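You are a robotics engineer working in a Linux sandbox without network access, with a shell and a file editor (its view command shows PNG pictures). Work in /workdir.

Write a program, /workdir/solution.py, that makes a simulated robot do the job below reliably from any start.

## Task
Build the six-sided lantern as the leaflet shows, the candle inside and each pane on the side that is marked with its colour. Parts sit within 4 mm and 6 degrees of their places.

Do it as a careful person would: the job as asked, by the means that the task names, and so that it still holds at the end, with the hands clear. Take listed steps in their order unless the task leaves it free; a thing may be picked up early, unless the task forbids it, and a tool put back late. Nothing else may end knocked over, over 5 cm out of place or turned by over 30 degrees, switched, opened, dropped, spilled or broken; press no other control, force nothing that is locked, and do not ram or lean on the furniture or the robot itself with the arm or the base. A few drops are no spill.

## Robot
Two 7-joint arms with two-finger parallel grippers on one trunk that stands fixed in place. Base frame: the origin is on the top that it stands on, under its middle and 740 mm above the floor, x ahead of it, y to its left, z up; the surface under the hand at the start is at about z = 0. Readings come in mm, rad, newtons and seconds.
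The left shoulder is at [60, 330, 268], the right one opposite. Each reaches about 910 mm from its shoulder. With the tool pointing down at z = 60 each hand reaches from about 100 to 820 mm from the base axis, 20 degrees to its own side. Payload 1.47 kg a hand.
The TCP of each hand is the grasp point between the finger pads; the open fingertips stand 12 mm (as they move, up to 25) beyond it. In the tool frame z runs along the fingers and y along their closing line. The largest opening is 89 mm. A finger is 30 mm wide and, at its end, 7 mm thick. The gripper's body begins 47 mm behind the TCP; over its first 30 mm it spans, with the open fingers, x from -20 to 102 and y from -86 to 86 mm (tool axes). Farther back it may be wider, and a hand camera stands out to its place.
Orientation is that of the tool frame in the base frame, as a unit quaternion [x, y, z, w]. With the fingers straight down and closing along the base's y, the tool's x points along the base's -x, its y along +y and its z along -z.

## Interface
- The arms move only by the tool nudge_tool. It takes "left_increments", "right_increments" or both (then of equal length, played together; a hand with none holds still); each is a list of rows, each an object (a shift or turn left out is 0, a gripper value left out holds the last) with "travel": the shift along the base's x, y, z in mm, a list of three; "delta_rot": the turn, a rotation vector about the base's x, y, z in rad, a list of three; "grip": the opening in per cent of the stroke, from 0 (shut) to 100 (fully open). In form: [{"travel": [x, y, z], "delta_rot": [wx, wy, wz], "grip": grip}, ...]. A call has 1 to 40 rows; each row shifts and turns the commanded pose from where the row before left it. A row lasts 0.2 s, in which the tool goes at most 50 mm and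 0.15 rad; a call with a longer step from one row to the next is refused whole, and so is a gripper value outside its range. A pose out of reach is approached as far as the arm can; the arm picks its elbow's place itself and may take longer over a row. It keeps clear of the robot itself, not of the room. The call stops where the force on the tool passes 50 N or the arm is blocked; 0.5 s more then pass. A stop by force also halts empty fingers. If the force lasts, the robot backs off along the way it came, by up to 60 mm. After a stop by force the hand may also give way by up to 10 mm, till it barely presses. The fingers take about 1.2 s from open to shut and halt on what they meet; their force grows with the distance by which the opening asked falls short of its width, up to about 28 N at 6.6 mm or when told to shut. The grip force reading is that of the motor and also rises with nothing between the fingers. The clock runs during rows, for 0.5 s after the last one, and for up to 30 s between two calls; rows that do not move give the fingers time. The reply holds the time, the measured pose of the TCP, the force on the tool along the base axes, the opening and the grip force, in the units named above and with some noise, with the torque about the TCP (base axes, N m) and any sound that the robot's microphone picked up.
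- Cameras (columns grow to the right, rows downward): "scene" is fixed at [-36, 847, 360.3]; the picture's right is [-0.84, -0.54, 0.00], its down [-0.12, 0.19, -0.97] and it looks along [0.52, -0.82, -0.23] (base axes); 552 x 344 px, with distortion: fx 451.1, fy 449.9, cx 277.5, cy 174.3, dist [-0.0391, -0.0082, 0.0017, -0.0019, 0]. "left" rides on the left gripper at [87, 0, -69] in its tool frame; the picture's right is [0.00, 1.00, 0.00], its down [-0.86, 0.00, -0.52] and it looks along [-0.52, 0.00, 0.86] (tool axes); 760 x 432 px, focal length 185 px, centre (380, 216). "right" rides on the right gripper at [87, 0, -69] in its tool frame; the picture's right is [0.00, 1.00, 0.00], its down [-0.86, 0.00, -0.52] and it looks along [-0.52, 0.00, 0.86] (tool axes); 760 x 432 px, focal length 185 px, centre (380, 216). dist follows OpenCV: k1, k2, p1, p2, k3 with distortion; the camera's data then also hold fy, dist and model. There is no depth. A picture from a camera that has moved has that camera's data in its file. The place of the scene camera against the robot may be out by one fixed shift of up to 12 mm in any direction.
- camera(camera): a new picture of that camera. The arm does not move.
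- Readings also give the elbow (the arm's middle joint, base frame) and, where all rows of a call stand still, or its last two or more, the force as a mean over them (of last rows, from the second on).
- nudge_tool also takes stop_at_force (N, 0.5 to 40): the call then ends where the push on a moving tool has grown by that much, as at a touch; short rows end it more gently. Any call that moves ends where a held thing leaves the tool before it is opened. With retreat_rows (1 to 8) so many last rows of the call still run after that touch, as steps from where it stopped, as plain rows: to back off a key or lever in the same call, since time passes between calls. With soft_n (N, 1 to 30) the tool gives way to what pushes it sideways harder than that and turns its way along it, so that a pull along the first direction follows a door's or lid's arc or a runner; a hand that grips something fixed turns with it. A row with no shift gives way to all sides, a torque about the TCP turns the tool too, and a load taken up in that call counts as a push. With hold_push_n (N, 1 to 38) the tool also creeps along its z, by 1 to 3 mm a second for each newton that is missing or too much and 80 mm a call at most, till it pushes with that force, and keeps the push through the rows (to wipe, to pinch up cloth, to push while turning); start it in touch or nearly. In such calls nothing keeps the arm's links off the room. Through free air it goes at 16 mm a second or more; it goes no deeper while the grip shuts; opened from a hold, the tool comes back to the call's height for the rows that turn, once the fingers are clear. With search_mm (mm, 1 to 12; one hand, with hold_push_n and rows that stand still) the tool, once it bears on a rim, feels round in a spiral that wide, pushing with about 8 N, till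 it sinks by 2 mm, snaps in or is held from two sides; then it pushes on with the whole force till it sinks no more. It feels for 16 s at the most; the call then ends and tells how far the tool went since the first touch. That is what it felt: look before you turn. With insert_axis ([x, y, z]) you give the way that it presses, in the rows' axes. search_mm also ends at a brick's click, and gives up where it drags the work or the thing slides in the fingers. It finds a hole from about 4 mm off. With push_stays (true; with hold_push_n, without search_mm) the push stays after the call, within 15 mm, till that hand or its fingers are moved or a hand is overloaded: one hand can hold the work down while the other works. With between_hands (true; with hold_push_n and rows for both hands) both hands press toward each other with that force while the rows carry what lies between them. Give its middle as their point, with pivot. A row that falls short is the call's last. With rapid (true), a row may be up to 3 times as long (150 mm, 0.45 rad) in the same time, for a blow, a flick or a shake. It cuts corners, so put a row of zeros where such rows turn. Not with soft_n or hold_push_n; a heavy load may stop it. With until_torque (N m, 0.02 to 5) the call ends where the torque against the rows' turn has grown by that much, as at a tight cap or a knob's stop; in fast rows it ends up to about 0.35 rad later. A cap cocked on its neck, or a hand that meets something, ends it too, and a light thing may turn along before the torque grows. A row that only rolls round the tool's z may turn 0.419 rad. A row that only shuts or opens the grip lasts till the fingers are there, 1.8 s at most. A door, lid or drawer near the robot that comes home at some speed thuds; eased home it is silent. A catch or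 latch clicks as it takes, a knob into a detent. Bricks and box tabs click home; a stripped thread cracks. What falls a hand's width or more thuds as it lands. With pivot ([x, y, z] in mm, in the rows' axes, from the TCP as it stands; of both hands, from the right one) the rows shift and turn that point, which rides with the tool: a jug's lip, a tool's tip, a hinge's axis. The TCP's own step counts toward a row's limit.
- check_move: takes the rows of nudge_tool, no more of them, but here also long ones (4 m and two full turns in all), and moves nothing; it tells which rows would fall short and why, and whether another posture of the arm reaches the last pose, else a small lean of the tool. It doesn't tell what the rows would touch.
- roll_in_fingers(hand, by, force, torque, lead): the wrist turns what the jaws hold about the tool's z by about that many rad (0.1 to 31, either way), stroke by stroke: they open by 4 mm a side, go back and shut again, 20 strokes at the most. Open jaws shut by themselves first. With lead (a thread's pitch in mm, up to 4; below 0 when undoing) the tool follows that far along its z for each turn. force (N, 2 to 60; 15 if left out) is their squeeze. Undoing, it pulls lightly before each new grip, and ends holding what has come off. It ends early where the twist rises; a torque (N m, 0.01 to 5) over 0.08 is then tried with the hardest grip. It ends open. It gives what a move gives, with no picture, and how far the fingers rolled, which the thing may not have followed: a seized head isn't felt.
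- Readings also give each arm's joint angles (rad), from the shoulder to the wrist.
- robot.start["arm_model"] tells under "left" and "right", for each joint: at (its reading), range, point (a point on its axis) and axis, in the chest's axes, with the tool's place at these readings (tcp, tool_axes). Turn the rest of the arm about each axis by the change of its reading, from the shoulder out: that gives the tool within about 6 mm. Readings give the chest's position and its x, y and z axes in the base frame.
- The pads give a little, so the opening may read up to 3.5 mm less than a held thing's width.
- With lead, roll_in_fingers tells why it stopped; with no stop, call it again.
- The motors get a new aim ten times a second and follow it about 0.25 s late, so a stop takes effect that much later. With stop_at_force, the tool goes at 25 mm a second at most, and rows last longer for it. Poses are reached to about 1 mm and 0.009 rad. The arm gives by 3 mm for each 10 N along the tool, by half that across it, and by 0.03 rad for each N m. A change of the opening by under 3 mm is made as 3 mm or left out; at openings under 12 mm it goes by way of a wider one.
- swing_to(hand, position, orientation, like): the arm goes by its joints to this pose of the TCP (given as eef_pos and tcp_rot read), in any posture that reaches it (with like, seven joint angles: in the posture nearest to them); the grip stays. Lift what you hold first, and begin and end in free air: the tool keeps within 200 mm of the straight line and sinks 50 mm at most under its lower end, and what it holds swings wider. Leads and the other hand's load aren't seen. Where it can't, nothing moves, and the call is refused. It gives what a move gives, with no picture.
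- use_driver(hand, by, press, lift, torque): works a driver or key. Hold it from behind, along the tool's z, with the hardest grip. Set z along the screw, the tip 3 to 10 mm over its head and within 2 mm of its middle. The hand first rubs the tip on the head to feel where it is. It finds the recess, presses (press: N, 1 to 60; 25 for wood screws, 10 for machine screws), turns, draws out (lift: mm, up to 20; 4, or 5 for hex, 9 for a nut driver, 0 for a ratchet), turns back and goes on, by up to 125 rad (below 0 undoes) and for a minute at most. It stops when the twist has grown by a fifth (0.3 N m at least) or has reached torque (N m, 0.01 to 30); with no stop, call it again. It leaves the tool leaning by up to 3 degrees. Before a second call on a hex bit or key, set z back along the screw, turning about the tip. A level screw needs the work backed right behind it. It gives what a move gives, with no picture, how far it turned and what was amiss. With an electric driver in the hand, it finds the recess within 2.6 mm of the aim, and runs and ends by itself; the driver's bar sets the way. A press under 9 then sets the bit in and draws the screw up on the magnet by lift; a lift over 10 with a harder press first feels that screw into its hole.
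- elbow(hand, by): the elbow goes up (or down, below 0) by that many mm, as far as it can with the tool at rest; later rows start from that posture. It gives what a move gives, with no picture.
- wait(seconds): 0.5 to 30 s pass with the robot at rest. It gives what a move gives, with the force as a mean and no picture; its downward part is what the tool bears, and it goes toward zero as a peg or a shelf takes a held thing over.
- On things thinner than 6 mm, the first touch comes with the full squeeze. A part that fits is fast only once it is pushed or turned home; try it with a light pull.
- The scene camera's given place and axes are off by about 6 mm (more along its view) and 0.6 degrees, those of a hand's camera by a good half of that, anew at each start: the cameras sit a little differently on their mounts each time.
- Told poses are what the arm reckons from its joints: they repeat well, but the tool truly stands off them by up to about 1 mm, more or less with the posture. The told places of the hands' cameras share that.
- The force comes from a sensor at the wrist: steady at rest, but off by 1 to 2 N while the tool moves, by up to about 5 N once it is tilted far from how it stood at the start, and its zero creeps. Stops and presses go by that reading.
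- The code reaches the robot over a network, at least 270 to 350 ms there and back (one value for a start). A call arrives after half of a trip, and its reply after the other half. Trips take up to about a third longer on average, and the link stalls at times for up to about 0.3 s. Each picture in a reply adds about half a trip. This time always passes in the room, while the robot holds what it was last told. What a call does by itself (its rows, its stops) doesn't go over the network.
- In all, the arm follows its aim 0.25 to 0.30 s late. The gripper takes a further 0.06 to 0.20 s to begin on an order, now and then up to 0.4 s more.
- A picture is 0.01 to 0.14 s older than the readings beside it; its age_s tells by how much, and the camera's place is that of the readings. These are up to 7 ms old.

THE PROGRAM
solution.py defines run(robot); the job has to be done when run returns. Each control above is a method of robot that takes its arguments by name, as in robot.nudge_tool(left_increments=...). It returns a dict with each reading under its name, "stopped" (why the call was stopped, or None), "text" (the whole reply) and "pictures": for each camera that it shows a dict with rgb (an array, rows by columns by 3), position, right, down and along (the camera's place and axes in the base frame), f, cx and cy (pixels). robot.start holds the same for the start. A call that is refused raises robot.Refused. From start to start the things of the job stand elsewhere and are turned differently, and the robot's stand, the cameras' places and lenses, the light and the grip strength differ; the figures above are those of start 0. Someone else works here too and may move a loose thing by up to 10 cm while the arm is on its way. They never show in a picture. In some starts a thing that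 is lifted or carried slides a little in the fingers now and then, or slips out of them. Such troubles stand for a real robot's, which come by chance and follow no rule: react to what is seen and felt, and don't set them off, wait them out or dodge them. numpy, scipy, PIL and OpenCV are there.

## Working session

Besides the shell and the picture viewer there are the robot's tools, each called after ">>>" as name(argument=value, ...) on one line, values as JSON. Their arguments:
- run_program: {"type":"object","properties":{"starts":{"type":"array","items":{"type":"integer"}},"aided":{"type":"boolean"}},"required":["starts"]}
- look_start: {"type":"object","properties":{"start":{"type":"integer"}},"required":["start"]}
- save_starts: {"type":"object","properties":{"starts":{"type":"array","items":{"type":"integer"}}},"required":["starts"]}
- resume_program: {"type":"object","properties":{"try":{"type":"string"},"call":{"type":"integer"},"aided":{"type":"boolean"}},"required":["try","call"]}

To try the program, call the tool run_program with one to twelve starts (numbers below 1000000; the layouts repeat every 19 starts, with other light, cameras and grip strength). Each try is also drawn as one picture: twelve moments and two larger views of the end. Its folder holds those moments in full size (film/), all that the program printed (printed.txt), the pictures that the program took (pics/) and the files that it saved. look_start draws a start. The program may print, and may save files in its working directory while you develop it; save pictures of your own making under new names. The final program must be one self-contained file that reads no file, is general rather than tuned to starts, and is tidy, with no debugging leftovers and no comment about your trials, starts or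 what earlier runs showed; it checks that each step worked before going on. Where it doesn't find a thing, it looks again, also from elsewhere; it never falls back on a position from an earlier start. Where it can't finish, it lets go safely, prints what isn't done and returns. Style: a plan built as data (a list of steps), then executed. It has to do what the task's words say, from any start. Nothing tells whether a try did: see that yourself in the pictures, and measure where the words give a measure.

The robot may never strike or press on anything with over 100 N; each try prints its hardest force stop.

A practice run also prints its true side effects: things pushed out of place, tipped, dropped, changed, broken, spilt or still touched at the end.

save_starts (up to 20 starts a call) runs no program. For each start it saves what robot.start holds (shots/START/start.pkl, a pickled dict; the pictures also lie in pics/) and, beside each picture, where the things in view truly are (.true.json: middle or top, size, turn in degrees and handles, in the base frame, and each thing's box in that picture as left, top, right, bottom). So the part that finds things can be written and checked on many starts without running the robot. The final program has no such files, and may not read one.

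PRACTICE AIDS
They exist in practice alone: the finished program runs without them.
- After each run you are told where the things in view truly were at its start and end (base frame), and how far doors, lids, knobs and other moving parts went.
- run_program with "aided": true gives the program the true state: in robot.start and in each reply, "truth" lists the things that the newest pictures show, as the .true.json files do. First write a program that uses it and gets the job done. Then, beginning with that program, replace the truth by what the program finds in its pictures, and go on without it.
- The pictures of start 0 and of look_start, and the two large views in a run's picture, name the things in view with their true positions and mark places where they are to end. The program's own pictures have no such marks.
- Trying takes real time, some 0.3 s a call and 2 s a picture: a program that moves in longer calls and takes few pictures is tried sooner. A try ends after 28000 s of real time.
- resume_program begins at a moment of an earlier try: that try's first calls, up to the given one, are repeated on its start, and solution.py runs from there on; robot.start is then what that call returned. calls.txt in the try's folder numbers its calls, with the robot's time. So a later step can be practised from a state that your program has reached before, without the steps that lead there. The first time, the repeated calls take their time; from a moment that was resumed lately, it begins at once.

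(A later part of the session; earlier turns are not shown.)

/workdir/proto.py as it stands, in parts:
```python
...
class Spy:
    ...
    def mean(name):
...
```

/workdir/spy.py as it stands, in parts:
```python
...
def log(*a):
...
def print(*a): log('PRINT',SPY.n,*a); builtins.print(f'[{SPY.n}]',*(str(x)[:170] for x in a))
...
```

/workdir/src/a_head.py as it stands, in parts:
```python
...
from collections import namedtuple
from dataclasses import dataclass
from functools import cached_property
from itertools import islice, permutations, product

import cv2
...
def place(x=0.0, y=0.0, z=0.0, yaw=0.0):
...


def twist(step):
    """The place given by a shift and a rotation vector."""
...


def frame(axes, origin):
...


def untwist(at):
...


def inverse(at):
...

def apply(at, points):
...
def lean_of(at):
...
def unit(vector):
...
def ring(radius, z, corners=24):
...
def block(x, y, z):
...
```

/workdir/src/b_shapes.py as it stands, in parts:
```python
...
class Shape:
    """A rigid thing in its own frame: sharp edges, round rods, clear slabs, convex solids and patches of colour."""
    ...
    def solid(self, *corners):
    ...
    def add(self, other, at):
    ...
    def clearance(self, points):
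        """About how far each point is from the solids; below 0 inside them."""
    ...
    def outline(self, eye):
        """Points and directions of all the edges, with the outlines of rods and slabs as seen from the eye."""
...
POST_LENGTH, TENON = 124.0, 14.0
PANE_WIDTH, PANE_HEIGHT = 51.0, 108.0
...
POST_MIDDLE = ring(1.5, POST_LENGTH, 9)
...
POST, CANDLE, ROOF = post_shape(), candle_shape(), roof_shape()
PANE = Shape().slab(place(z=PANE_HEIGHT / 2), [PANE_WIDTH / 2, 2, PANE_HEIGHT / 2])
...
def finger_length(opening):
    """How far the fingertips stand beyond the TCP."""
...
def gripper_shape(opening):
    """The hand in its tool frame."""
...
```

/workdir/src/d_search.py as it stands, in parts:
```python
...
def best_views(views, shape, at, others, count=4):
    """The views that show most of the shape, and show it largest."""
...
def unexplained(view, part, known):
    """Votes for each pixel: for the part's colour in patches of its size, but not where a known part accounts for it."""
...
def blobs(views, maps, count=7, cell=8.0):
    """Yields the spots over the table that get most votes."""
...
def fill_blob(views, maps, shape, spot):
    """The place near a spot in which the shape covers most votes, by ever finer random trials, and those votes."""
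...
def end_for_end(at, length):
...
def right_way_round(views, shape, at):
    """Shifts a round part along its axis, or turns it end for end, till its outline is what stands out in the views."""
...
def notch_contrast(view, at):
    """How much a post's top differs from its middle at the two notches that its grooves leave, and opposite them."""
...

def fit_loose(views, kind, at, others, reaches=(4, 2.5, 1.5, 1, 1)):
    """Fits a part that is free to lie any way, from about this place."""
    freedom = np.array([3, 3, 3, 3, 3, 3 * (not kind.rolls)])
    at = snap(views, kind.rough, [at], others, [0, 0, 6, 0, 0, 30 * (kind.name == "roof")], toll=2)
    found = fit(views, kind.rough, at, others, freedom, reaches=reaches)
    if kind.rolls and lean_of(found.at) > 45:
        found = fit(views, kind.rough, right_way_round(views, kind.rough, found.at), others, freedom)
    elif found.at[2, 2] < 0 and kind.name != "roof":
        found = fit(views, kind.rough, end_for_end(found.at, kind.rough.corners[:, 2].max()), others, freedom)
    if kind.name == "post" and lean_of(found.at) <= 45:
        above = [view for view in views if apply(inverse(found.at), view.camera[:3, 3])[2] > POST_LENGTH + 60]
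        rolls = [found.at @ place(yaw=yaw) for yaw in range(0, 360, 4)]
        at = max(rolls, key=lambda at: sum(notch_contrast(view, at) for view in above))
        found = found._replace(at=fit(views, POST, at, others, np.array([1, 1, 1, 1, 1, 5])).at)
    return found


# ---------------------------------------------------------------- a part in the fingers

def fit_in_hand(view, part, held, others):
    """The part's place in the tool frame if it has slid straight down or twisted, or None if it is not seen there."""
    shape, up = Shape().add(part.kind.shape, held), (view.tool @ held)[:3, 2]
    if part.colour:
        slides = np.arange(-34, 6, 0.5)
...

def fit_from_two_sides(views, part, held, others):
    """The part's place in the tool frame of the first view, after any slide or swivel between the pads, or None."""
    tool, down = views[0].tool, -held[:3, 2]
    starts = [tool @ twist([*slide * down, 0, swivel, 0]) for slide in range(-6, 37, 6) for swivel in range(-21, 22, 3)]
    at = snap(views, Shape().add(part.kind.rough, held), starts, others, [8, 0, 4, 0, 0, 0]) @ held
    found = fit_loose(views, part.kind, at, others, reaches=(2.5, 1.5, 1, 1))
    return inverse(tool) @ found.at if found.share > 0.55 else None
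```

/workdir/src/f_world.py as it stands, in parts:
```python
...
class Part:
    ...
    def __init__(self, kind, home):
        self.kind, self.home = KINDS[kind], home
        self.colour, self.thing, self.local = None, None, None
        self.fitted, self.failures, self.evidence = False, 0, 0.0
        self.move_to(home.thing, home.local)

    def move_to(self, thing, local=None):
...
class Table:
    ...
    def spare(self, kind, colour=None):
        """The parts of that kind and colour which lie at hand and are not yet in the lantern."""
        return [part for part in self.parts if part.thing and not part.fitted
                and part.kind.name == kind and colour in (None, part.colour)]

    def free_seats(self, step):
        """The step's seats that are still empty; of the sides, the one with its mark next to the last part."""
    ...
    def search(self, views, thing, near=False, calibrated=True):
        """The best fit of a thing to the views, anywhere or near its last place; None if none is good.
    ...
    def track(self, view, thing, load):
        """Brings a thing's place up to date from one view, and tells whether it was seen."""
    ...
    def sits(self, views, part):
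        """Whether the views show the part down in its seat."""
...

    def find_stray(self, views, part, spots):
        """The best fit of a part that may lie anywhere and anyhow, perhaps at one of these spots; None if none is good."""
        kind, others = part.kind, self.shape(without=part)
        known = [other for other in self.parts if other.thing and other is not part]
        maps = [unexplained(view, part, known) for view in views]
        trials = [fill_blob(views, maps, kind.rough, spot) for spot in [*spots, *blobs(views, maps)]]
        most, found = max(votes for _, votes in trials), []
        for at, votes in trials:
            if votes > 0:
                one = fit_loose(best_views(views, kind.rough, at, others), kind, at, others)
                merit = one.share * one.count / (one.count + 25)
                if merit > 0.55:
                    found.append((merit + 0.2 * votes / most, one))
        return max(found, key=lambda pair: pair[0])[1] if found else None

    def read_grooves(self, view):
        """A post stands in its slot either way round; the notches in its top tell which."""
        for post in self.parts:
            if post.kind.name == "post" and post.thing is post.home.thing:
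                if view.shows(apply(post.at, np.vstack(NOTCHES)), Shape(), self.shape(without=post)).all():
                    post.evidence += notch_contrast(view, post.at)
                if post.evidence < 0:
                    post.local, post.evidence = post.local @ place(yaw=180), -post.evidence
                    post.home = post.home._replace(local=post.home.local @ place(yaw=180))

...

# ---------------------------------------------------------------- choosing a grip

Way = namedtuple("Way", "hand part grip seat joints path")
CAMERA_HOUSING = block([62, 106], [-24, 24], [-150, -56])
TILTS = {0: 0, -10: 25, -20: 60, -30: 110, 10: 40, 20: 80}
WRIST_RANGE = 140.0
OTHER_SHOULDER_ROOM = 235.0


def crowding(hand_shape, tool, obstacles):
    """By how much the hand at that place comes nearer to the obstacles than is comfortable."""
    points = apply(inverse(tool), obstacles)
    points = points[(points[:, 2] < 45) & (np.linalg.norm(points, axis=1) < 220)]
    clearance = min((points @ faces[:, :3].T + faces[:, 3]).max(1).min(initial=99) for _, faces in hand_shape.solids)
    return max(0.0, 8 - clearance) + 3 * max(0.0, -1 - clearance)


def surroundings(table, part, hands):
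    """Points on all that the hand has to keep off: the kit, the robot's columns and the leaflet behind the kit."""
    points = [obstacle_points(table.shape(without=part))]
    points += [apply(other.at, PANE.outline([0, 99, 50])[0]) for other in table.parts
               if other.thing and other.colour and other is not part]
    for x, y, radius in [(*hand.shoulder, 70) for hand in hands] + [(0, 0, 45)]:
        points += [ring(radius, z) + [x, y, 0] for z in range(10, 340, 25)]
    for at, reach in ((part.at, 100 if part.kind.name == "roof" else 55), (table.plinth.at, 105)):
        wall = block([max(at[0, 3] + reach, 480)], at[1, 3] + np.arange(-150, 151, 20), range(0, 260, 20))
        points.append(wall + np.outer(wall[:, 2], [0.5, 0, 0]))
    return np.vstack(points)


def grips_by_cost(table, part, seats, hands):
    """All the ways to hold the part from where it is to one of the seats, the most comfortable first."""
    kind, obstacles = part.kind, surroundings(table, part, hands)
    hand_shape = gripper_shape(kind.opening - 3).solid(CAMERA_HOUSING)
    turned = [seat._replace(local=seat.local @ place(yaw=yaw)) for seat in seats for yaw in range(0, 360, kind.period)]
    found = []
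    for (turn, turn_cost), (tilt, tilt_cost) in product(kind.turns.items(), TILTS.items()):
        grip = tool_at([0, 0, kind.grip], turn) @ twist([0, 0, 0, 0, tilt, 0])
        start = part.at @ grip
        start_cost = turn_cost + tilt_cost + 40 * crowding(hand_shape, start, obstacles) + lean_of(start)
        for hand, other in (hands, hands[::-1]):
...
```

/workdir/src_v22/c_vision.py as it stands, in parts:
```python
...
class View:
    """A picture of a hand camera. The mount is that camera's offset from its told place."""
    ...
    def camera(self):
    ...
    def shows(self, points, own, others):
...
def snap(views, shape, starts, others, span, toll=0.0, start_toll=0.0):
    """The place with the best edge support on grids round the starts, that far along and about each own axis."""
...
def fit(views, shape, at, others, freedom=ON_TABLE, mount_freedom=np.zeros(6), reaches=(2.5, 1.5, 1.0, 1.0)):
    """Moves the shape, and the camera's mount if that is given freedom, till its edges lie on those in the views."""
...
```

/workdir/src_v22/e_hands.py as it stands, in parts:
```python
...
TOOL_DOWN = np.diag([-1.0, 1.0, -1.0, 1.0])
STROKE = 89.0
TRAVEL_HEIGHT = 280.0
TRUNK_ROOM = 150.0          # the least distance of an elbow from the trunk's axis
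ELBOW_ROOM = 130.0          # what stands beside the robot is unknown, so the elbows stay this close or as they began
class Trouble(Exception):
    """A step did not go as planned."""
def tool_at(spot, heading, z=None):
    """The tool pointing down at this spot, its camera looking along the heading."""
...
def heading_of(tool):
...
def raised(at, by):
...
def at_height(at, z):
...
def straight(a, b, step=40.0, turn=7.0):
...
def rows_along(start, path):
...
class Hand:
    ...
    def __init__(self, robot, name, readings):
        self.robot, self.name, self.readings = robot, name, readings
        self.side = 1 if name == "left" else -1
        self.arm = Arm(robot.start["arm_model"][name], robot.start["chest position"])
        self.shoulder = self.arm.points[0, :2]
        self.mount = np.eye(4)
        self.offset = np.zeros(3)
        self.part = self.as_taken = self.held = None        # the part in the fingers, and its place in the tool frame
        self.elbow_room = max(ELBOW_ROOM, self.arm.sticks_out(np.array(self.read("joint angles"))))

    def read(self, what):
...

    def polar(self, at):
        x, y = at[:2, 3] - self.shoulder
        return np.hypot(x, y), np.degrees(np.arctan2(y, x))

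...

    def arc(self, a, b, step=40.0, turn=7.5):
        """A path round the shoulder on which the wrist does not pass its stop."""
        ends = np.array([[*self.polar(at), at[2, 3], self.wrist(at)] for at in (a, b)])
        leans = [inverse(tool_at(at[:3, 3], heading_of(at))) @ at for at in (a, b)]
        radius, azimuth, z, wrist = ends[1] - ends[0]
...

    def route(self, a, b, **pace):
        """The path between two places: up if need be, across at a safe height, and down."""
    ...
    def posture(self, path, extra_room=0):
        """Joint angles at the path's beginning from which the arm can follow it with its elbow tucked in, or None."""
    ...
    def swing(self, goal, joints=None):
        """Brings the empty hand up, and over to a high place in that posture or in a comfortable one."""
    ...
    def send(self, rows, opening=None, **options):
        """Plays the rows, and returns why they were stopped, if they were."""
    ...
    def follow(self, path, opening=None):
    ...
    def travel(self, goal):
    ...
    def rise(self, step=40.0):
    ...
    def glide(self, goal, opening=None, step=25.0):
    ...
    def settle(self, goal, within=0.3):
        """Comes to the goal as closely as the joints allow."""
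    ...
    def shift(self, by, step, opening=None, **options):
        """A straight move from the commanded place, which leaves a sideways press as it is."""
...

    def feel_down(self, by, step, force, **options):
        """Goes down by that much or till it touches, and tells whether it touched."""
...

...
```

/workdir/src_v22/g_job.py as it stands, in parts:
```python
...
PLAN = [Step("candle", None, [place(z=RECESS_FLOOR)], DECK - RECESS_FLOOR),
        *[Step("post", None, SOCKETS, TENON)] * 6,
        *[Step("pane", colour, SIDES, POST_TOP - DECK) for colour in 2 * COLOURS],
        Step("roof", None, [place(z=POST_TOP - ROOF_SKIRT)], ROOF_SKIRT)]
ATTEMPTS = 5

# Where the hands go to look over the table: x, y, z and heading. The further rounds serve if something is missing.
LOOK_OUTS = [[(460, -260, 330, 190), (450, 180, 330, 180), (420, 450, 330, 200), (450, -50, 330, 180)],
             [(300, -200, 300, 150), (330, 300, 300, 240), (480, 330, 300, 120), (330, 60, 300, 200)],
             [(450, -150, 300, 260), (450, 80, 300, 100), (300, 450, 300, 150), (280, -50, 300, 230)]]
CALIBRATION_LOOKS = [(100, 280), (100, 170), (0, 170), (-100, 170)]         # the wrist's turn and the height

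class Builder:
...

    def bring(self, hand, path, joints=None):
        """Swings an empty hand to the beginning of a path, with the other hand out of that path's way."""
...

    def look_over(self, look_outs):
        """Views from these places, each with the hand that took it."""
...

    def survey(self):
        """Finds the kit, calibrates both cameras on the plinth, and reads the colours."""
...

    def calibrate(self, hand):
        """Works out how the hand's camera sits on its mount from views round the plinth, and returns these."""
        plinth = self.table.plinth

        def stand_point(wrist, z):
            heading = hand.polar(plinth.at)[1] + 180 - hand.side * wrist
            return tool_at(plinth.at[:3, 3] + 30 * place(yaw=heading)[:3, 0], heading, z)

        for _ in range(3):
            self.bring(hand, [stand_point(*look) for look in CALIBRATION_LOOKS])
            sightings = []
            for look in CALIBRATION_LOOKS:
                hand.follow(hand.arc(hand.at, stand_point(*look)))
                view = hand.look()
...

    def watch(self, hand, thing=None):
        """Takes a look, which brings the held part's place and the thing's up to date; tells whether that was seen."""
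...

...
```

```bash
cd /workdir && cat > t30.py <<'E'
import glob,re,numpy as np,collections
D=collections.defaultdict(list); N=collections.Counter()
for f in sorted(glob.glob('runs/02[0-2]_*/log.txt')):
    kind=None
    for l in open(f):
        m=re.search(r'\] (?:\w+ )?(CANDLE|POST|PANE|ROOF) (left|right) turn (-?\d+) lean (\d+)',l)
        if m: kind=m[1]; turn=m[3],m[4]
        if 'in hand' in l:
            if 'None' in l: N[kind]+=1; print(f[5:18],kind,turn,l.strip())
            else:
                v=np.array(re.search(r'in hand \[(.*?)\]',l)[1].split(),float); D[kind].append(v)
                if np.linalg.norm(v[:3])>2.5 or abs(v[3:]).max()>5: print(f[5:18],kind,turn,l.strip())
for k,v in D.items():
    v=np.array(v); print(k,len(v),N[k],np.percentile(abs(v),90,axis=0).round(1),np.median(v,0))
E
python3 t30.py | cut -c1-150; sed -n 1,60p runs/022_start31/log.txt | cut -c1-170
```

```text
020_start20/l ROOF ('180', '0') [454 894s]   in hand [ 1.5 -0.1  2.   0.1 -0.9 -0.2] s0.96
020_start20/l ROOF ('180', '0') [458 900s]   in hand [ 2.4 -0.   2.1  0.  -1.4 -0.3] s0.91
022_start21/l POST ('-30', '0') [168 347s]   in hand [ 2.  -0.7  1.6 -0.2 -1.   0.4] s0.84
022_start21/l PANE ('0', '0') [429 899s]   in hand [-0.  -0.1 -5.   0.1 -0.   0. ] s0.74
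022_start21/l PANE ('0', '0') [433 906s]   in hand [-0.  -0.  -5.   0.1  0.  -0. ] s0.68
022_start22/l POST ('90', '0') [243 499s]   in hand None
022_start24/l PANE ('0', '0') [415 875s]   in hand [ 0.  -0.1 -2.5 -0.1  0.   0. ] s0.89
022_start24/l PANE ('0', '0') [419 882s]   in hand [ 0.   0.1 -3.5 -0.  -0.  -0. ] s0.79
022_start25/l POST ('-90', '0') [97 212s]   in hand [-0.4 -0.2  0.3 -0.1  0.2  5.1] s0.90
022_start25/l POST ('-30', '0') [178 386s]   in hand [ -0.4  -0.5 -30.2  -0.1   0.1   1.9] s0.75
022_start25/l POST ('-30', '0') [182 394s]   in hand [ -0.1  -0.7 -32.3  -0.1  -0.    1. ] s0.72
022_start25/l PANE ('180', '0') [378 806s]   in hand [ 0.   0.2 -6.  -0.1  0.  -0. ] s0.74
022_start25/l PANE ('180', '0') [382 812s]   in hand [ 0.   0.1 -6.  -0.2  0.  -0. ] s0.71
022_start25/l PANE ('180', '0') [449 956s]   in hand [ 0.   0.2 -3.5 -0.2  0.   0. ] s0.79
022_start25/l PANE ('180', '0') [453 963s]   in hand [-0.   0.3 -3.5 -0.1 -0.   0. ] s0.85
022_start28/l POST ('-90', '10') [82 177s]   in hand [-0.4 -2.9  0.2 -1.6 -0.1 -1.7] s0.90
022_start28/l POST ('-90', '10') [86 184s]   in hand [-0.4 -2.7  0.2 -1.5 -0.1 -1.8] s0.84
022_start28/l POST ('-90', '10') [92 196s]   in hand [-0.2 -3.9 -0.  -2.1 -0.2 -3.7] s0.87
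022_start28/l POST ('-90', '10') [96 204s]   in hand [-0.2 -3.5 -0.1 -2.  -0.2 -3.3] s0.83
022_start28/l POST ('-30', '0') [160 333s]   in hand [ -0.3  -1.2 -27.9  -0.1  -0.   -2.2] s0.70
022_start28/l POST ('-30', '0') [164 340s]   in hand [-0.3 -1.2 -4.  -0.1 -0.  -2.5] s0.68
022_start28/l POST ('-30', '0') [173 356s]   in hand [ -0.1  -0.8 -25.9  -0.1  -0.    0.1] s0.70
022_start28/l POST ('-30', '0') [177 363s]   in hand [ -1.9   0.2 -33.9   0.5   0.9  -0.6] s0.68
022_start28/l PANE ('180', '0') [330 675s]   in hand [ 0.   0.2  2.5 -0.1 -0.  -0. ] s1.00
022_start28/l PANE ('180', '0') [383 787s]   in hand [ -0.    0.1 -24.5  -0.1   0.   -0. ] s0.78
022_start28/l PANE ('180', '0') [387 793s]   in hand [  0.    0.1 -24.5  -0.    0.    0. ] s0.78
022_start31/l PANE ('180', '0') [411 849s]   in hand [  0.    0.9 -25.    0.1   0.    0. ] s0.74
022_start31/l PANE ('180', '0') [415 855s]   in hand [  0.    0.4 -28.5   0.1   0.   -0. ] s0.63
022_start32/l POST ('-90', '20') [127 275s]   in hand [ -0.6   0.1 -16.9   0.1   0.3   0.8] s0.93
022_start32/l POST ('-90', '20') [131 282s]   in hand [ -0.6   0.3 -16.9   0.2   0.3   0.8] s0.91
022_start32/l PANE ('180', '0') [263 555s]   in hand [-0.   0.7 -5.5 -0.1 -0.   0. ] s0.72
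022_start32/l PANE ('180', '0') [267 562s]   in hand [ 0.   0.7 -5.5 -0.1 -0.   0. ] s0.75
CANDLE 25 0 [0.5 0.7 1.8 0.1 0.1 0. ] [ 0.1 -0.2  1.6  0.   0.   0. ]
POST 155 1 [0.6 1.1 1.6 0.5 0.3 1.8] [-0.2 -0.2  1.  -0.1  0.   0.4]
PANE 128 0 [0.  0.7 2.8 0.2 0.  0. ] [0.  0.2 0.5 0.  0.  0. ]
ROOF 20 0 [1.  0.7 1.6 0.2 0.5 0.3] [0.2  0.05 1.05 0.   0.   0.05]
[9 15s] search plinth {'together': 1} 345.6 25.3 0.0 y19.3 l0.0 0.85
[11 21s]   track plinth 346.7 16.1 0.0 y19.3 l0.0 s0.86 n432
[13 24s]   track plinth 346.8 16.3 0.0 y19.3 l0.0 s0.79 n432
[15 28s]   track plinth 343.1 21.7 0.0 y19.2 l0.0 s0.77 n432
[17 33s]   track plinth 349.3 24.4 0.0 y19.3 l0.0 s0.82 n432
[17 33s] calib right [ 3.54 -2.33  0.32 -0.08  0.11 -0.03] s0.84
[21 41s]   track plinth 348.3 21.7 0.0 y19.2 l0.0 s0.91 n432
[23 44s]   track plinth 348.1 21.8 0.0 y19.1 l0.0 s0.71 n432
[25 48s]   track plinth 345.4 22.8 0.0 y19.2 l0.0 s0.65 n432
[27 53s]   track plinth 344.9 19.8 0.0 y19.0 l0.0 s0.61 n432
[27 53s] calib left [-0.08 -0.76 -5.57 -0.01  0.09  0.12] s0.92
[27 53s] search roof {} 593.5 287.6 0.0 y18.1 l0.0 0.91
[27 53s] search post holder {} 267.9 262.2 0.0 y106.8 l0.0 0.89
[27 53s] search pane holder {} 324.4 -206.1 0.0 y99.3 l0.0 0.83
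[27 53s] search candle {} 199.1 47.2 0.0 y0.0 l0.0 0.77
[30 64s] CANDLE left turn 120 lean 0 r 315 wrist 4 6
[32 67s]   track candle 201.1 47.9 0.0 y0.0 l0.0 s0.96 n78
[34 70s]   track candle 199.8 48.3 0.0 y0.0 l0.0 s0.83 n76
[42 87s]   in hand [ 0.1 -0.2  1.8 -0.1 -0.   0. ] s0.67
[42 87s]   track plinth 347.1 21.4 0.0 y19.1 l0.0 s0.89 n432
[46 95s]   in hand [ 0.1 -0.4  1.7 -0.   0.  -0. ] s0.72
[46 95s]   track plinth 345.6 21.7 0.0 y19.0 l0.0 s0.89 n273
[48 102s]   short 0.9 miss [ 0.3 -0.6 -0.9 -0.2 -0.5  0.2]
[52 110s]   track plinth 346.2 21.5 0.0 y19.0 l0.0 s0.86 n460
[52 110s]   locate candle [ 0.4 -0.4  1.2  0.   0.   0. ] s0.98 n52 sd [0.6 0.8 0.8 0.8 0.7 0. ]
[55 116s] POST left turn -90 lean 10 r 165 wrist 25 -16
[57 119s]   track post holder 267.4 260.8 0.0 y107.1 l0.0 s0.83 n641
[59 122s]   track post holder 267.3 260.7 0.0 y107.1 l0.0 s0.76 n624
[72 150s]   in hand [-0.5 -0.7  1.5 -0.5  0.3  0.8] s0.89
[72 150s]   track plinth 347.5 20.6 0.0 y19.2 l0.0 s0.87 n470
[76 157s]   in hand [-0.5 -0.1  1.4 -0.1  0.3  1.2] s0.85
[76 157s]   track plinth 347.0 21.5 0.0 y19.0 l0.0 s0.84 n414
[80 168s]   short 1.4 miss [ 0.3 -0.1 -1.5 -0.2 -0.1  0.2]
[84 175s]   track plinth 347.0 21.6 0.0 y19.2 l0.0 s0.90 n523
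[84 175s]   locate post [ 0.5  0.2 -0.9  0.3  0.5 -0.4] s0.87 n189 sd [0.8 0.6 1.3 0.4 0.6 1.3]
[87 180s] POST left turn -90 lean 0 r 195 wrist 41 42
[89 183s]   track post holder 267.6 261.0 0.0 y106.8 l0.0 s0.76 n579
[91 186s]   track post holder 267.2 261.0 0.0 y107.0 l0.0 s0.78 n578
[104 212s]   in hand [-0.6 -0.6  1.3 -0.2  0.3  0.8] s0.88
[104 212s]   track plinth 347.4 21.7 0.0 y19.3 l0.0 s0.88 n526
[108 220s]   in hand [-0.5 -0.2  1.3 -0.   0.2  0.6] s0.82
[108 220s]   track plinth 346.4 21.9 0.0 y19.0 l0.0 s0.92 n389
[113 232s]   short 1.6 miss [ 0.7  0.6 -1.6  0.  -0.  -0.1]
[117 239s]   track plinth 346.9 21.9 0.0 y19.0 l0.0 s0.85 n466
[117 239s]   locate post [-0.3  0.   0.2  0.2 -0.  -0.3] s0.67 n135 sd [0.9 0.5 1.4 0.4 0.6 1.8]
[120 245s] POST left turn -30 lean 0 r 220 wrist 79 -23
[122 248s]   track post holder 266.8 261.2 0.0 y107.2 l0.0 s0.79 n450
[124 251s]   track post holder 266.7 260.7 0.0 y107.1 l0.0 s0.80 n391
[133 273s]   in hand [ 0.4 -0.9  1.4 -0.4  0.   0.1] s0.85
[133 273s]   track plinth 347.2 21.2 0.0 y19.1 l0.0 s0.84 n574
[137 280s]   in hand [ 0.2 -0.6  1.5 -0.3  0.1  0.3] s0.89
[137 280s]   track plinth 346.3 21.1 0.0 y19.0 l0.0 s0.80 n492
[142 293s]   short 2.1 miss [ 0.6  0.  -2.1  0.  -0.3 -0.1]
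[146 300s]   track plinth 346.5 21.3 0.0 y19.1 l0.0 s0.86 n633
[146 300s]   locate post [ 0.5 -0.4 -0.4 -0.5  0.2  1.1] s0.83 n189 sd [0.8 0.5 1.3 0.3 0.6 1.3]
[149 305s] POST left turn -60 lean 0 r 234 wrist 81 -121
[151 308s]   track post holder 267.3 261.2 0.0 y107.0 l0.0 s0.77 n474
[153 310s]   track post holder 267.5 261.2 0.0 y107.1 l0.0 s0.74 n474
[162 334s]   in hand [ 0.4 -0.4  1.5 -0.1 -0.2  0.6] s0.92
[162 334s]   track plinth 346.2 20.8 0.0 y19.2 l0.0 s0.91 n614
```

```bash
cd /workdir && cp -r src src_v23 && python3 - <<'E'
import re
def sub(path, old, new, count=1):
    s=open(path).read(); assert s.count(old)>=1, (path, old[:60]); open(path,'w').write(s.replace(old,new,count))

# ---- d_search
p='src/d_search.py'
s=open(p).read()
i=s.index('def fit_loose('); j=s.index('# ---------------------------------------------------------------- a part in the fingers')
s=s[:i]+'''def fit_loose(views, kind, at, others, reaches=(4, 2.5, 1.5, 1, 1)):
    """Fits a part that is free to lie any way, from about this place."""
    freedom = np.array([3, 3, 3, 3, 3, 3 * (not kind.rolls)])
    at = snap(views, kind.rough, [at], others, [0, 0, 6, 0, 0, 30 * (kind.name == "roof")], toll=2)
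    found = fit(views, kind.rough, at, others, freedom, reaches=reaches)
    if kind.rolls and lean_of(found.at) > 45:
        turned = fit(views, kind.rough, right_way_round(views, kind.rough, found.at), others, freedom)
        return turned if turned.share > found.share - 0.15 else found
    if found.at[2, 2] < 0 and kind.name != "roof":
        return fit(views, kind.rough, end_for_end(found.at, kind.rough.corners[:, 2].max()), others, freedom)
    return found


def turned_by_grooves(views, at, others):
    """Turns a post that is more or less upright about its axis, till its grooves are where the views show them."""
    above = [view for view in views if view.shows(apply(at, POST_MIDDLE), Shape(), others).all()
             and unit(apply(inverse(at), view.camera[:3, 3]) - [0, 0, POST_LENGTH])[2] > 0.5]
    turns = [at @ place(yaw=yaw) for yaw in range(0, 360, 4)]
    at = max(turns, key=lambda at: sum(notch_contrast(view, at) for view in above))
    return fit(views, POST, at, others, np.array([1, 1, 1, 1, 1, 5])).at


'''+s[j:]
i=s.index('def fit_from_two_sides(')
s=s[:i]+'''def fit_from_two_sides(views, part, held):
    """The part's place in the tool frame of the first view, after any slide or swivel between the pads, or None."""
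    tool, fingers, down = views[0].tool, views[0].gripper, -held[:3, 2]
    starts = [tool @ twist([*slide * down, 0, swivel, 0]) for slide in range(-6, 37, 6) for swivel in range(-21, 22, 3)]
    at = snap(views, Shape().add(part.kind.rough, held), starts, fingers, [8, 0, 4, 0, 0, 0]) @ held
    found = fit_loose(views, part.kind, at, fingers, reaches=(2.5, 1.5, 1, 1))
    return inverse(tool) @ found.at if found.share > 0.55 else None
'''
open(p,'w').write(s)

# ---- e_hands
p='src/e_hands.py'
sub(p,'''STROKE = 89.0
TRAVEL_HEIGHT = 280.0
''','''SIDEWAYS = twist([0, 0, 0, 0, 90, 0])           # lays a tool level that points down, with its camera on top
STROKE = 89.0
TRAVEL_HEIGHT = 280.0
MEETING = np.array([420.0, 0.0, 250.0])         # where the hands show and pass things to each other
''')
sub(p,'''        self.part = self.as_taken = self.held = None        # the part in the fingers, and its place in the tool frame
''','''        self.part = self.width = self.taken_at = None       # the part in the fingers, and where it was picked up
        self.known = self.seemed = self.held = None         # its place in the tool frame: see hold and has_slid
''')
sub(p,'''    def polar(self, at):''','''    def aside(self, by=330):
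        return tool_at([430, self.side * by, 330], 180)

    def level(self, back):
        """The tool pointing across to the other hand's side, that far back from where it would pass a part."""
        return tool_at(MEETING + [0, self.side * (back - 40), 0], self.side * 90) @ SIDEWAYS

    def polar(self, at):''')
s=open(p).read()
i=s.index('    def feel_down(')
s=s[:i]+'''    def feel(self, by, step, force, **options):
        """Shifts by that much or till it touches, and tells whether it touched."""
        return self.shift(by, step, stop_at_force=force, **options) is not None

    def feel_down(self, by, step, force, **options):
        return by > 0.2 and self.feel([0, 0, -by], step, force, **options)

    def lower(self, goal, guarded):
        """Comes down to the goal, feeling its way over the last stretch; tells whether it got there untouched."""
        self.glide(raised(goal, np.clip(self.at[2, 3] - goal[2, 3], 0, guarded)))
        return not self.feel_down(self.at[2, 3] - goal[2, 3], 5, 5)

    def push_home(self, goal, depth):
        """Pushes the part down into a seat that deep, yielding sideways at its mouth.

        Returns how far it stays short of the goal, or None if it meets nothing.
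        """
        def short():
            return self.at[2, 3] - goal[2, 3]
        touched = (self.feel_down(short() - max(depth - 20, -7), 1.5, 10, soft_n=1)
                   or self.feel_down(short() - 8, 4, 8) or self.feel_down(short() + 7, 1.5, 8))
        return short() if touched else None

    def withdraw(self):
        """Takes a level, empty hand back from the meeting place and aside."""
        if lean_of(self.at) > 70:
            self.glide(self.level(130))
            self.travel(self.aside())

    def can_follow(self, path):
        reply = self.robot.check_move(**{f"{self.name}_increments": rows_along(self.at, path)})
        return not reply.get("would fall short")

    def grip(self, opening):
        self.send([{}], opening)

    def let_go(self):
        self.part = None
        self.grip(self.width + 18)

    def holds(self):
        return abs(self.read("opening") - self.width) < min(4, self.width / 2)

    def look(self):
        view = View(self.robot.camera(camera=self.name)["pictures"][self.name], self.mount, self.read("opening"))
        self.offset = view.tool[:3, 3] - self.read("eef_pos")
        return view

    def hold(self, held, seemed=None):
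        """Notes the part's place in the tool frame, and where the hand's own camera then makes it out to be."""
        self.known = self.held = held
        self.seemed = held if seemed is None else seemed

    def has_slid(self, view, others):
        """Whether the part has moved in the fingers by more than their own camera can follow."""
        if not self.holds():
            raise Trouble("it slipped out of the fingers")
        seems = fit_in_hand(view, self.part, self.known, others)
        if seems is None or np.linalg.norm(seems[:3, 3] - self.seemed[:3, 3]) > 4:
            return True
        self.held = seems @ inverse(self.seemed) @ self.known
        return False
'''
open(p,'w').write(s)

# ---- f_world
p='src/f_world.py'
sub(p,'''        self.fitted, self.failures, self.evidence = False, 0, 0.0
''','''        self.fitted, self.failures, self.evidence = False, 0, 0.0
        self.views = []         # those that show it, if it has gone astray
''')
sub(p,'''        """The parts of that kind and colour which lie at hand and are not yet in the lantern."""
        return [part for part in self.parts if part.thing and not part.fitted
                and part.kind.name == kind and colour in (None, part.colour)]
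''','''        """The parts of that kind and colour which are not yet in the lantern."""
        return [part for part in self.parts if not part.fitted and part.kind.name == kind and colour in (None, part.colour)]
''')
s=open(p).read()
i=s.index('    def find_stray('); j=s.index('    def read_grooves(')
s=s[:i]+'''    def find_seated(self, views, part, seats):
        """Tells whether the views show a part in one of these seats, and notes that."""
        for seat in seats:
            part.move_to(seat.thing, seat.local)
            found, before = self.search(views, seat.thing, near=seat.depth > 0), seat.thing.at
            seat.thing.at = found.at if found else before
            if self.sits(best_views(views, part.kind.shape, part.at, self.shape(without=part), 3), part):
                part.fitted = seat.thing is self.plinth
                return True
            seat.thing.at = seat.thing.at if seat.depth else before
        part.move_to(None)
        return False

    def find_stray(self, views, part, seats):
        """Tells whether the views show a part anywhere and anyhow, perhaps askew in a seat, and notes that."""
        kind, others = part.kind, self.shape(without=part)
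        known = [other for other in self.parts if other.thing and other is not part]
        maps = [unexplained(view, part, known) for view in views]
        spots = [apply(seat.thing.at @ seat.local, kind.rough.corners.mean(0)) for seat in seats]
        trials = [fill_blob(views, maps, kind.rough, spot) for spot in [*spots, *blobs(views, maps)]]
        most, found = max(votes for _, votes in trials), []
        for at, votes in trials:
            if votes > 0:
                best = best_views(views, kind.rough, at, others)
                one = fit_loose(best, kind, at, others)
                merit = one.share * one.count / (one.count + 25)
                if merit > 0.55:
                    found.append((merit + 0.2 * votes / most, best, one.at))
        if found:
            self.note_stray(part, *max(found, key=lambda one: one[0])[1:])
        return bool(found)

    def note_stray(self, part, views, at):
        if part.kind.name == "post" and lean_of(at) < 60:
            at = turned_by_grooves(views, at, self.shape(without=part))
        part.views = views
        part.move_to(self.ground, at)

    def track_stray(self, view, part):
        """Brings a stray part's place up to date with one more view, and tells whether that shows it."""
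        views, others = part.views[-5:] + [view], self.shape(without=part)
        at = fit_loose(views, part.kind, part.at, others, reaches=(2.5, 1.5, 1, 1)).at
        self.note_stray(part, views, at)
        return fit([view], part.kind.rough, at, others, np.ones(6), reaches=(1.5, 1)).share > 0.4

'''+s[j:]
i=s.index('# ---------------------------------------------------------------- choosing a grip')
s=s[:i]+'''# ---------------------------------------------------------------- choosing a grip

# In the part's frame: the tool's place and the direction from which it comes. One from across needs a second hand.
Grip = namedtuple("Grip", "tool out across width opening cost")
Way = namedtuple("Way", "hand part grip seat joints path")
CAMERA_HOUSING = block(np.linspace(62, 106, 5), np.linspace(-24, 24, 5), np.linspace(-150, -56, 9))
TILTS = {0: 0, -10: 25, -20: 60, -30: 110, 10: 40, 20: 80}
WRIST_RANGE = 140.0
OTHER_SHOULDER_ROOM = 235.0


def grips_from_above(part):
    kind = part.kind
    for (turn, turn_cost), (tilt, tilt_cost) in product(kind.turns.items(), TILTS.items()):
        tool = tool_at([0, 0, kind.grip], turn) @ twist([0, 0, 0, 0, tilt, 0])
        yield Grip(tool, np.array([0, 0, 1]), False, kind.width, kind.opening, turn_cost + tilt_cost)


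def grips_from_across(part):
    """Grips on the lower half of a part that lies, with the fingertips no deeper than what it lies on."""
    kind, uppermost = part.kind, np.degrees(np.arctan2(part.at[2, 1], part.at[2, 0]))
    turns = uppermost + np.arange(-30, 31, 15) if kind.rolls else range(0, 360, 90)
    ends = [np.eye(4)] + [end_for_end(np.eye(4), PANE_HEIGHT)] * (kind.name == "pane")
    for end, turn, (rank, height) in product(ends, turns, enumerate(kind.lying_grips)):
        depth, width, _ = np.ptp(apply(place(yaw=-turn), kind.rough.corners), axis=0)
        spot = [depth / 2 - min(depth, 35) + finger_length(width), 0, height]
        tool = end @ place(yaw=turn) @ tool_at(spot, 0) @ SIDEWAYS
        yield Grip(tool, -tool[:3, 2], True, width, width + 18, 300 + 10 * rank)


def room_for(hand_shape, tool, obstacles):
    """How near the hand at that place comes to these points; below 0 where they are inside it."""
    points = apply(inverse(tool), obstacles)
    points = points[(points[:, 2] < 45) & (np.linalg.norm(points, axis=1) < 220)]
    return hand_shape.clearance(points).min(initial=99)


def crowding(hand_shape, tool, obstacles):
    """The cost of coming nearer to the obstacles than is comfortable."""
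    room = room_for(hand_shape, tool, obstacles)
    return 40 * max(0.0, 8 - room) + 120 * max(0.0, -1 - room)


def kit_points(table, part):
    """Points on all the kit but this part."""
    shape = table.shape(without=part)
    others = [other for other in table.parts if other.thing and other is not part]
    return np.vstack([shape.edges[::2, 0], shape.corners]
                     + [apply(other.at, other.kind.rough.outline([0, 99, 50])[0]) for other in others])


def room_points(table, part, hands):
    """Points on the robot's columns, on a hand that holds the part out, and on the leaflet behind the kit."""
    points = [apply(hand.at, CAMERA_HOUSING) for hand in hands if hand.part]
    for x, y, radius in [(*hand.shoulder, 70) for hand in hands] + [(0, 0, 45)]:
        points += [ring(radius, z) + [x, y, 0] for z in range(10, 340, 25)]
    for at, reach in ((part.at, 100 if part.kind.name == "roof" else 55), (table.plinth.at, 105)):
        wall = block([max(at[0, 3] + reach, 480)], at[1, 3] + np.arange(-150, 151, 20), range(0, 260, 20))
        points.append(wall + np.outer(wall[:, 2], [0.5, 0, 0]))
    return np.vstack(points)


def is_blocked(hand_shape, tool, kit, solids):
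    """Whether the hand at that place would be in the table or in the kit."""
    corners = apply(tool, hand_shape.corners)
    return min(corners[:, 2].min() + 3, solids.clearance(corners).min() + 2, room_for(hand_shape, tool, kit)) < -1.5


def grips_by_cost(table, part, seats, hands):
    """All the ways to get the part from where it is to one of the seats, the most comfortable first."""
    astray, kit, solids = part.thing is table.ground, kit_points(table, part), table.shape(without=part)
    obstacles = np.vstack([kit, room_points(table, part, hands)])
    turned = [seat._replace(local=seat.local @ place(yaw=yaw)) for seat in seats for yaw in range(0, 360, part.kind.period)]
    found = []
    for grip in [*grips_from_above(part), *grips_from_across(part)]:
        start, hand_shape = part.at @ grip.tool, gripper_shape(grip.opening - 3).solid(CAMERA_HOUSING)
        if min(-start[2, 2], part.at[2, :3] @ grip.out) < 0.55 or astray and is_blocked(hand_shape, start, kit, solids):
            continue
        start_cost = grip.cost + crowding(hand_shape, start, obstacles) + lean_of(start) * (1 + 2 * astray)
        for hand, other in (hands, hands[::-1]):
            if grip.across:
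                seat, end = None, hand.level(0)
                shoulder_room = max(hand.polar(seat.thing.at @ seat.local)[0] for seat in seats)
            else:
                seat = min(turned, key=lambda seat: abs(hand.wrist(seat.thing.at @ seat.local @ grip.tool)))
                end = seat.thing.at @ seat.local @ grip.tool
                shoulder_room = other.polar(end)[0]
            wrist = max(abs(hand.wrist(at)) for at in (start, end))
            awkward = wrist > WRIST_RANGE or min(shoulder_room, other.polar(start)[0]) < OTHER_SHOULDER_ROOM
            if not hand.part and (astray or not awkward):
                reach = max(hand.polar(start)[0] - other.polar(start)[0], 0) + 0.2 * hand.polar(end)[0]
                cost = start_cost + crowding(hand_shape, end, obstacles) + 0.5 * wrist + reach + 400 * awkward
                found.append((cost, hand, grip, seat, end))
    return sorted(found, key=lambda way: way[0])


def backed_off(part, grip, by):
    """The tool's place that far from the grip, on the line along which it comes."""
    return part.at @ place(*by * grip.out) @ grip.tool


def ways(table, part, seats, hands):
    """Yields the grips that an arm can carry through, first those which keep its elbow tucked in."""
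    grips = grips_by_cost(table, part, seats, hands)
    for extra_room, dearer_by in ((0, 120), (60, 120), (300, 120), (0, 500), (300, 500), (300, 2000)):
        for cost, hand, grip, seat, end in grips:
            if cost > grips[0][0] + dearer_by:
                break
            near = backed_off(part, grip, 75)
            over = at_height(near, max(TRAVEL_HEIGHT, near[2, 3] + 30))
            path = [over] + straight(over, near, 60) + [backed_off(part, grip, 0), near, over]
            path += hand.route(over, end, step=70, turn=25)
            joints = hand.posture(path, extra_room)
            if joints is not None:
                yield Way(hand, part, grip, seat, joints, path)
'''
open(p,'w').write(s)

# ---- g_job
p='src/g_job.py'
s=open(p).read()
s=s.replace("ATTEMPTS = 5\n","ATTEMPTS = 7                # for each part\n")
i=s.index('    def bring('); j=s.index('    def look_over(')
s=s[:i]+'''    def other(self, hand):
        return self.hands[hand is self.hands[0]]

    def bring(self, hand, path, joints=None):
        """Swings an empty hand to the beginning of a path, with the other hand out of that path's way if it is free."""
        other = self.other(hand)
        aside = np.clip(260 + max(other.side * at[1, 3] for at in path), 0, 460)
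        if other.side * other.at[1, 3] < aside - 15 and not other.part:
            other.swing(other.aside(max(aside, 330)))
        hand.swing(path[0], joints)

'''+s[j:]
i=s.index('    def survey(')
s=s[:i]+'''    def look_round(self, spot):
        """Views of a spot from three sides, as far as the nearer hand gets there."""
        hand, views = min(self.hands, key=lambda hand: abs(hand.polar(spot)[0] - 380)), []
        for wrist in (100, 0, -100):
            try:
                self.bring(hand, [hand.looking_at(spot, wrist, TRAVEL_HEIGHT)])
                views.append(hand.look())
            except Trouble:
                continue
        return views

'''+s[i:]
s=s.replace('''        plinth = self.table.plinth

        def stand_point(wrist, z):
            heading = hand.polar(plinth.at)[1] + 180 - hand.side * wrist
            return tool_at(plinth.at[:3, 3] + 30 * place(yaw=heading)[:3, 0], heading, z)

''','''        plinth = self.table.plinth
''').replace("[stand_point(*look) for look in CALIBRATION_LOOKS]","[hand.looking_at(plinth.at, *look) for look in CALIBRATION_LOOKS]").replace("hand.arc(hand.at, stand_point(*look))","hand.arc(hand.at, hand.looking_at(plinth.at, *look))")
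i=s.index('    def watch(')
s=s[:i]+'''    def watch(self, hand, thing, wary=True):
        """Takes a look that brings the held part's place and the thing's up to date, and tells whether all is well.

        If either has moved much, the hand leaves its place to find out how.
        """
        view = hand.look()
        if hand.part and hand.has_slid(view, self.table.shape()) and wary:
            self.inspect(hand)
            return False
        load = Shape().add(hand.part.kind.shape, hand.held) if hand.part else Shape()
        if thing and not self.table.track(view, thing, load):
            self.find_again(hand, thing)
            return False
        if not hand.part:
            self.table.read_grooves(view)
        return True

    def find_again(self, hand, thing):
        """Looks for a thing that is no longer where it was, from above and from both sides."""
        hand.rise()
        above, views = hand.at, []
        for aside in (0, 110, -110):
            try:
                hand.travel(place(y=hand.side * aside) @ above)
            except Trouble:
                continue
            views.append(hand.look())
            found = self.table.search(views, thing, near=True)
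            if found:
                thing.at = found.at
                return
        raise Trouble(f"the {thing.name} is out of sight")

    def inspect(self, hand):
        """Shows the held part to the other hand's camera, which sees from the side how it sits between the pads."""
        other, part = self.other(hand), hand.part
        spot = MEETING + [0, hand.side * 55, 60]
        hand.travel(place(*spot, 180 - heading_of(hand.at)) @ frame(hand.at[:3, :3], np.zeros(3)))
        path = [other.aside()] + other.route(other.aside(), other.level(130))
        other.swing(path[0], other.posture(path, 300))
        other.travel(path[-1])
        views = [hand.look(), other.look()]
        other.withdraw()
        if not hand.holds():
            raise Trouble("it slipped out of the fingers")
        held = fit_from_two_sides(views, part, hand.known)
        if held is not None:
            hand.hold(held, fit_in_hand(views[0], part, held, self.table.shape()))

    def approach(self, part, seats):
        """Picks a hand, a grip and a seat for the part and brings that hand over it; None if there is no way."""
        options = list(islice(ways(self.table, part, seats, self.hands), part.failures)) if part.views else []
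        for way in chain(islice(ways(self.table, part, seats, self.hands), len(options), len(options) + 8), options):
            try:
                self.bring(way.hand, way.path, way.joints)
            except Trouble:
                continue
            if way.hand.can_follow(way.path):
                return way
        return None

    def take(self, way):
        """Picks the part up, unless a closer look calls for another way; tells whether it did."""
        hand, part, grip, planned = way.hand, way.part, way.grip, way.part.at
        for back in (max(200 - (planned @ grip.tool)[2, 3], 75) if lean_of(planned) < 15 else 75, 50):
            hand.glide(backed_off(part, grip, back), grip.opening)
            if part.thing is not self.table.ground:
                if not self.watch(hand, part.thing):
                    return False
            elif not self.table.track_stray(hand.look(), part):
                raise Trouble("it is not where it was seen")
            if abs(untwist(inverse(planned) @ part.at)).max() > 15:
                hand.rise()
                return False
        goal, out = backed_off(part, grip, 0), part.at[:3, :3] @ grip.out
        hand.settle(backed_off(part, grip, 45), within=1.0)
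        self.close_in(hand, goal, out, grip)
        miss = (inverse(hand.at) @ goal)[:3, 3]
        hand.part, hand.taken_at = part, hand.at
        hand.hold(place(miss[0], 0, miss[2]) @ inverse(grip.tool))
        part.move_to(None)
        if self.other(hand).part:
            self.other(hand).let_go()
            self.other(hand).withdraw()
        stopped = hand.shift(25 * out, 5)
        if stopped:
            raise Trouble(stopped)
        hand.rise(step=15)
        return True

    def close_in(self, hand, goal, out, grip):
        """Feels the last stretch to a grip and closes. Across a part, the fingertips first find what it lies on."""
        growth = finger_length(grip.width) - finger_length(grip.opening)
        touched = hand.feel(goal[:3, 3] - hand.at[:3, 3] - (growth + 3) * grip.across * out, 3 if grip.across else 5, 5)
        if touched and (not grip.across or (hand.at[:3, 3] - goal[:3, 3]) @ out > 4):
            raise Trouble("the fingers met something on their way")
        if touched:
            hand.shift(growth * out, 3)
        elif not grip.across:
            hand.settle(goal)
        hand.width = grip.width
        hand.grip(0)
        if not hand.holds():
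            raise Trouble("the fingers did not close on it")

    def pass_over(self, giver, seats):
        """Holds a part upright that was picked up lying, and takes it by its top with the other hand."""
        taker, part, table = self.other(giver), giver.part, self.table
        giver.travel(giver.level(0))
        spot, views = (giver.at @ giver.held), [giver.look()]
        looks = [place(y=taker.side * aside) @ taker.looking_at(spot, wrist, MEETING[2] + 190) for wrist, aside in PASSING_LOOKS]
        self.bring(taker, looks)
        for look in looks:
            taker.follow(taker.arc(taker.at, look))
            views.append(taker.look())
        held = fit_from_two_sides(views, part, giver.held) if giver.holds() else None
        if held is None:
            raise Trouble("it is not seen in the fingers")
        at = views[0].tool @ held
        table.ground.body = views[0].gripper
        try:
            table.note_stray(part, views, at if at[2, 2] > 0 else end_for_end(at, PANE_HEIGHT))
            for _ in range(3):
                way = self.approach(part, seats)
                if way and self.take(way):
                    return way
        finally:
            table.ground.body = Shape()
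        raise Trouble("the other hand cannot take it")

    def offer(self, hand, seat, along, across, turn):
        """One try to push the held part into its seat, a little off the place that is seen; tells if it went in."""
        hides_seat = hand.part.kind.name == "roof"

        def goal():
            at = seat.thing.at @ seat.local @ place(yaw=turn) @ inverse(hand.held)
            return frame(np.eye(3), place(yaw=heading_of(at))[:3, :2] @ [along, across]) @ at

        def stand_point():
            radius, azimuth = hand.polar(goal())
            about_shoulder = place(*hand.shoulder, yaw=hand.side * np.degrees(120 * hides_seat / radius))
            return at_height(about_shoulder @ inverse(place(*hand.shoulder)) @ goal(), TRAVEL_HEIGHT)

        for wary in (True, True, False, False):
            hand.travel(stand_point())
            if not self.watch(hand, seat.thing, wary):
                continue
            hand.travel(at_height(goal(), TRAVEL_HEIGHT))
            if not hand.lower(raised(goal(), seat.depth + 10), 25):
                self.inspect(hand)
            elif self.watch(hand, None if hides_seat else seat.thing, wary):
                break
        else:
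            raise Trouble("it cannot be lined up with its place")
        hand.settle(raised(goal(), seat.depth + 10))
        near_enough = np.clip(seat.depth / 3, 4, 7)
        short = hand.push_home(goal(), seat.depth)
        if short is not None and near_enough < short < seat.depth - 5:
            short = hand.push_home(goal(), seat.depth)
        if not hand.holds():
            raise Trouble("it slipped out of the fingers")
        if short is not None and short < near_enough:
            return True
        hand.shift([0, 0, max(10, goal()[2, 3] + seat.depth + 10 - hand.at[2, 3])], 4)
        return False

    def put(self, hand, seat):
        """Puts the held part into a seat and lets go of it."""
        part = hand.part
        for count, offset in enumerate(2 * part.kind.tries[:1] + part.kind.tries):
            if count % 5 == 2:
                self.inspect(hand)
            if self.offer(hand, seat, *offset):
                hand.let_go()
                part.move_to(seat.thing, seat.local)
                hand.shift([0, 0, 60], 10)
                return
        raise Trouble("it does not go into its place")

    def confirm(self, hand, part):
        """Looks at a part that has been let go of, from up to three sides, till it is seen to sit in its place."""
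        spot, heading, inward = hand.at[:3, 3], heading_of(hand.at), -np.sign(hand.wrist(hand.at))
        for turn in (60, 100, 140):
            hand.travel(tool_at(spot, heading + inward * turn))
            view = hand.look()
            if self.table.track(view, part.thing, Shape()) and self.table.sits([view], part):
                part.fitted = True
                return
        raise Trouble("it is not seen to sit in its place")

    def put_back(self, hand):
        """Puts the held part back in its holder, or else lays it down where it was picked up."""
        if hand.holds() and not hand.across:
            with suppress(Trouble):
                self.put(hand, hand.part.home)
        if hand.part and hand.holds():
            with suppress(Trouble):
                hand.travel(raised(hand.taken_at, 40))
            hand.feel_down(hand.at[2, 3], 4, 4)
        if hand.part:
            hand.part.move_to(None)
            hand.let_go()

    def free_hands(self):
        """Leaves both hands empty, upright and above the kit."""
        for hand in sorted(self.hands, key=lambda hand: hand.part is not None):
            if hand.part:
                self.put_back(hand)
            elif hand.read("opening") < 20 or hand.read("gripper_force") > 10:
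                hand.let_go()
            hand.withdraw()
            hand.glide(raised(hand.at, 60), step=12)
            hand.rise(step=15)

    def look_for(self, part, spot, seats):
        """Finds out where a part is after a mishap at this spot: in one of the seats, or astray."""
        views, part.views = self.look_round(spot), []
        if views and self.table.find_seated(views, part, seats):
            return
        for look_outs in LOOK_OUTS:
            views += [view for _, view in self.look_over(look_outs)]
            if self.table.find_seated(views, part, seats) or self.table.find_stray(views, part, seats):
                return

    def carry_out(self, way, seats):
        """Takes a part to its seat; after a mishap it frees the hands and finds out where the part is."""
        part = way.part
        try:
            if self.take(way):
                way = way if way.seat else self.pass_over(way.hand, seats)
                self.put(way.hand, way.seat)
                self.confirm(way.hand, part)
        except Trouble as trouble:
            print(f"{name_of(part.colour, part.kind.name)}: {trouble}")
            spot = way.hand.at
            self.free_hands()
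            self.look_for(part, spot, [seat for seat in (way.seat, part.home) if seat])

    def advance(self, steps):
        """Works at these steps till one is done, and returns it. The first comes first, but for a part gone astray."""
        table = self.table

        def urgency(job):
            step, part = job
            if not part.thing:
                return 2,
            nearness = min(hand.polar(part.at)[0] for hand in self.hands)
            return part.thing is not table.ground, steps.index(step), part.failures, nearness

        while True:
            jobs = {id(part): (step, part) for step in steps[::-1] for part in table.spare(step.kind, step.colour)
                    if part.failures < ATTEMPTS}
            for step, part in sorted(jobs.values(), key=urgency):
                if not part.thing:
                    self.look_for(part, part.home.thing.at, [part.home])
                    break
                way = self.approach(part, table.free_seats(step))
                if way:
                    self.carry_out(way, table.free_seats(step))
                    break
            else:
                raise Trouble(f"no {steps[0].kind} can be got into its place")
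            if part.fitted:
                return step
            part.failures += 1

    def stand_clear(self):
        """Lets go of what is still held, and takes both hands up and aside."""
        for act in (self.free_hands, *(partial(hand.swing, hand.aside()) for hand in self.hands)):
            try:
                act()
            except (Trouble, self.hands[0].robot.Refused) as trouble:
                print(trouble)


def name_of(colour, kind):
    return f"{colour} {kind}" if colour else kind


def run(robot):
    builder, to_do = Builder(robot), list(PLAN)
    try:
        builder.survey()
        while to_do:
            to_do.remove(builder.advance([step for step in to_do if step.kind == to_do[0].kind]))
    except (Trouble, robot.Refused) as trouble:
        print(f"Stopped: {trouble}.")
    builder.stand_clear()
    left = ", ".join(name_of(step.colour, step.kind) for step in to_do)
    print(f"Not done: {left}." if to_do else "The lantern is built.")
'''
s=s.replace('''CALIBRATION_LOOKS = [''','''PASSING_LOOKS = [(50, 110), (110, 0), (0, 0)]                                # the wrist's turn and the way aside
CALIBRATION_LOOKS = [''')
open(p,'w').write(s)
sub('src/e_hands.py','''    def arc(self, a, b''','''    def looking_at(self, at, wrist, z):
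        """The tool over a place with the wrist turned by that much, so that its camera has a good view of it."""
        heading = self.polar(at)[1] + 180 - self.side * wrist
        return tool_at(at[:3, 3] + 30 * place(yaw=heading)[:3, 0], heading, z)

    def arc(self, a, b''')
sub('src/a_head.py','''from dataclasses import dataclass
from functools import cached_property
from itertools import islice, permutations, product
''','''from contextlib import suppress
from dataclasses import dataclass
from functools import cached_property, partial
from itertools import chain, islice, permutations, product
''')
E
grep -n "hand.across\|\.width" src/*.py | head -20
```

```text
src/e_hands.py:109:        self.part = self.width = self.taken_at = None       # the part in the fingers, and where it was picked up
src/e_hands.py:272:        self.grip(self.width + 18)
src/e_hands.py:275:        return abs(self.read("opening") - self.width) < min(4, self.width / 2)
src/f_world.py:256:        yield Grip(tool, np.array([0, 0, 1]), False, kind.width, kind.opening, turn_cost + tilt_cost)
src/g_job.py:194:        growth = finger_length(grip.width) - finger_length(grip.opening)
src/g_job.py:202:        hand.width = grip.width
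src/g_job.py:294:        if hand.holds() and not hand.across:
```

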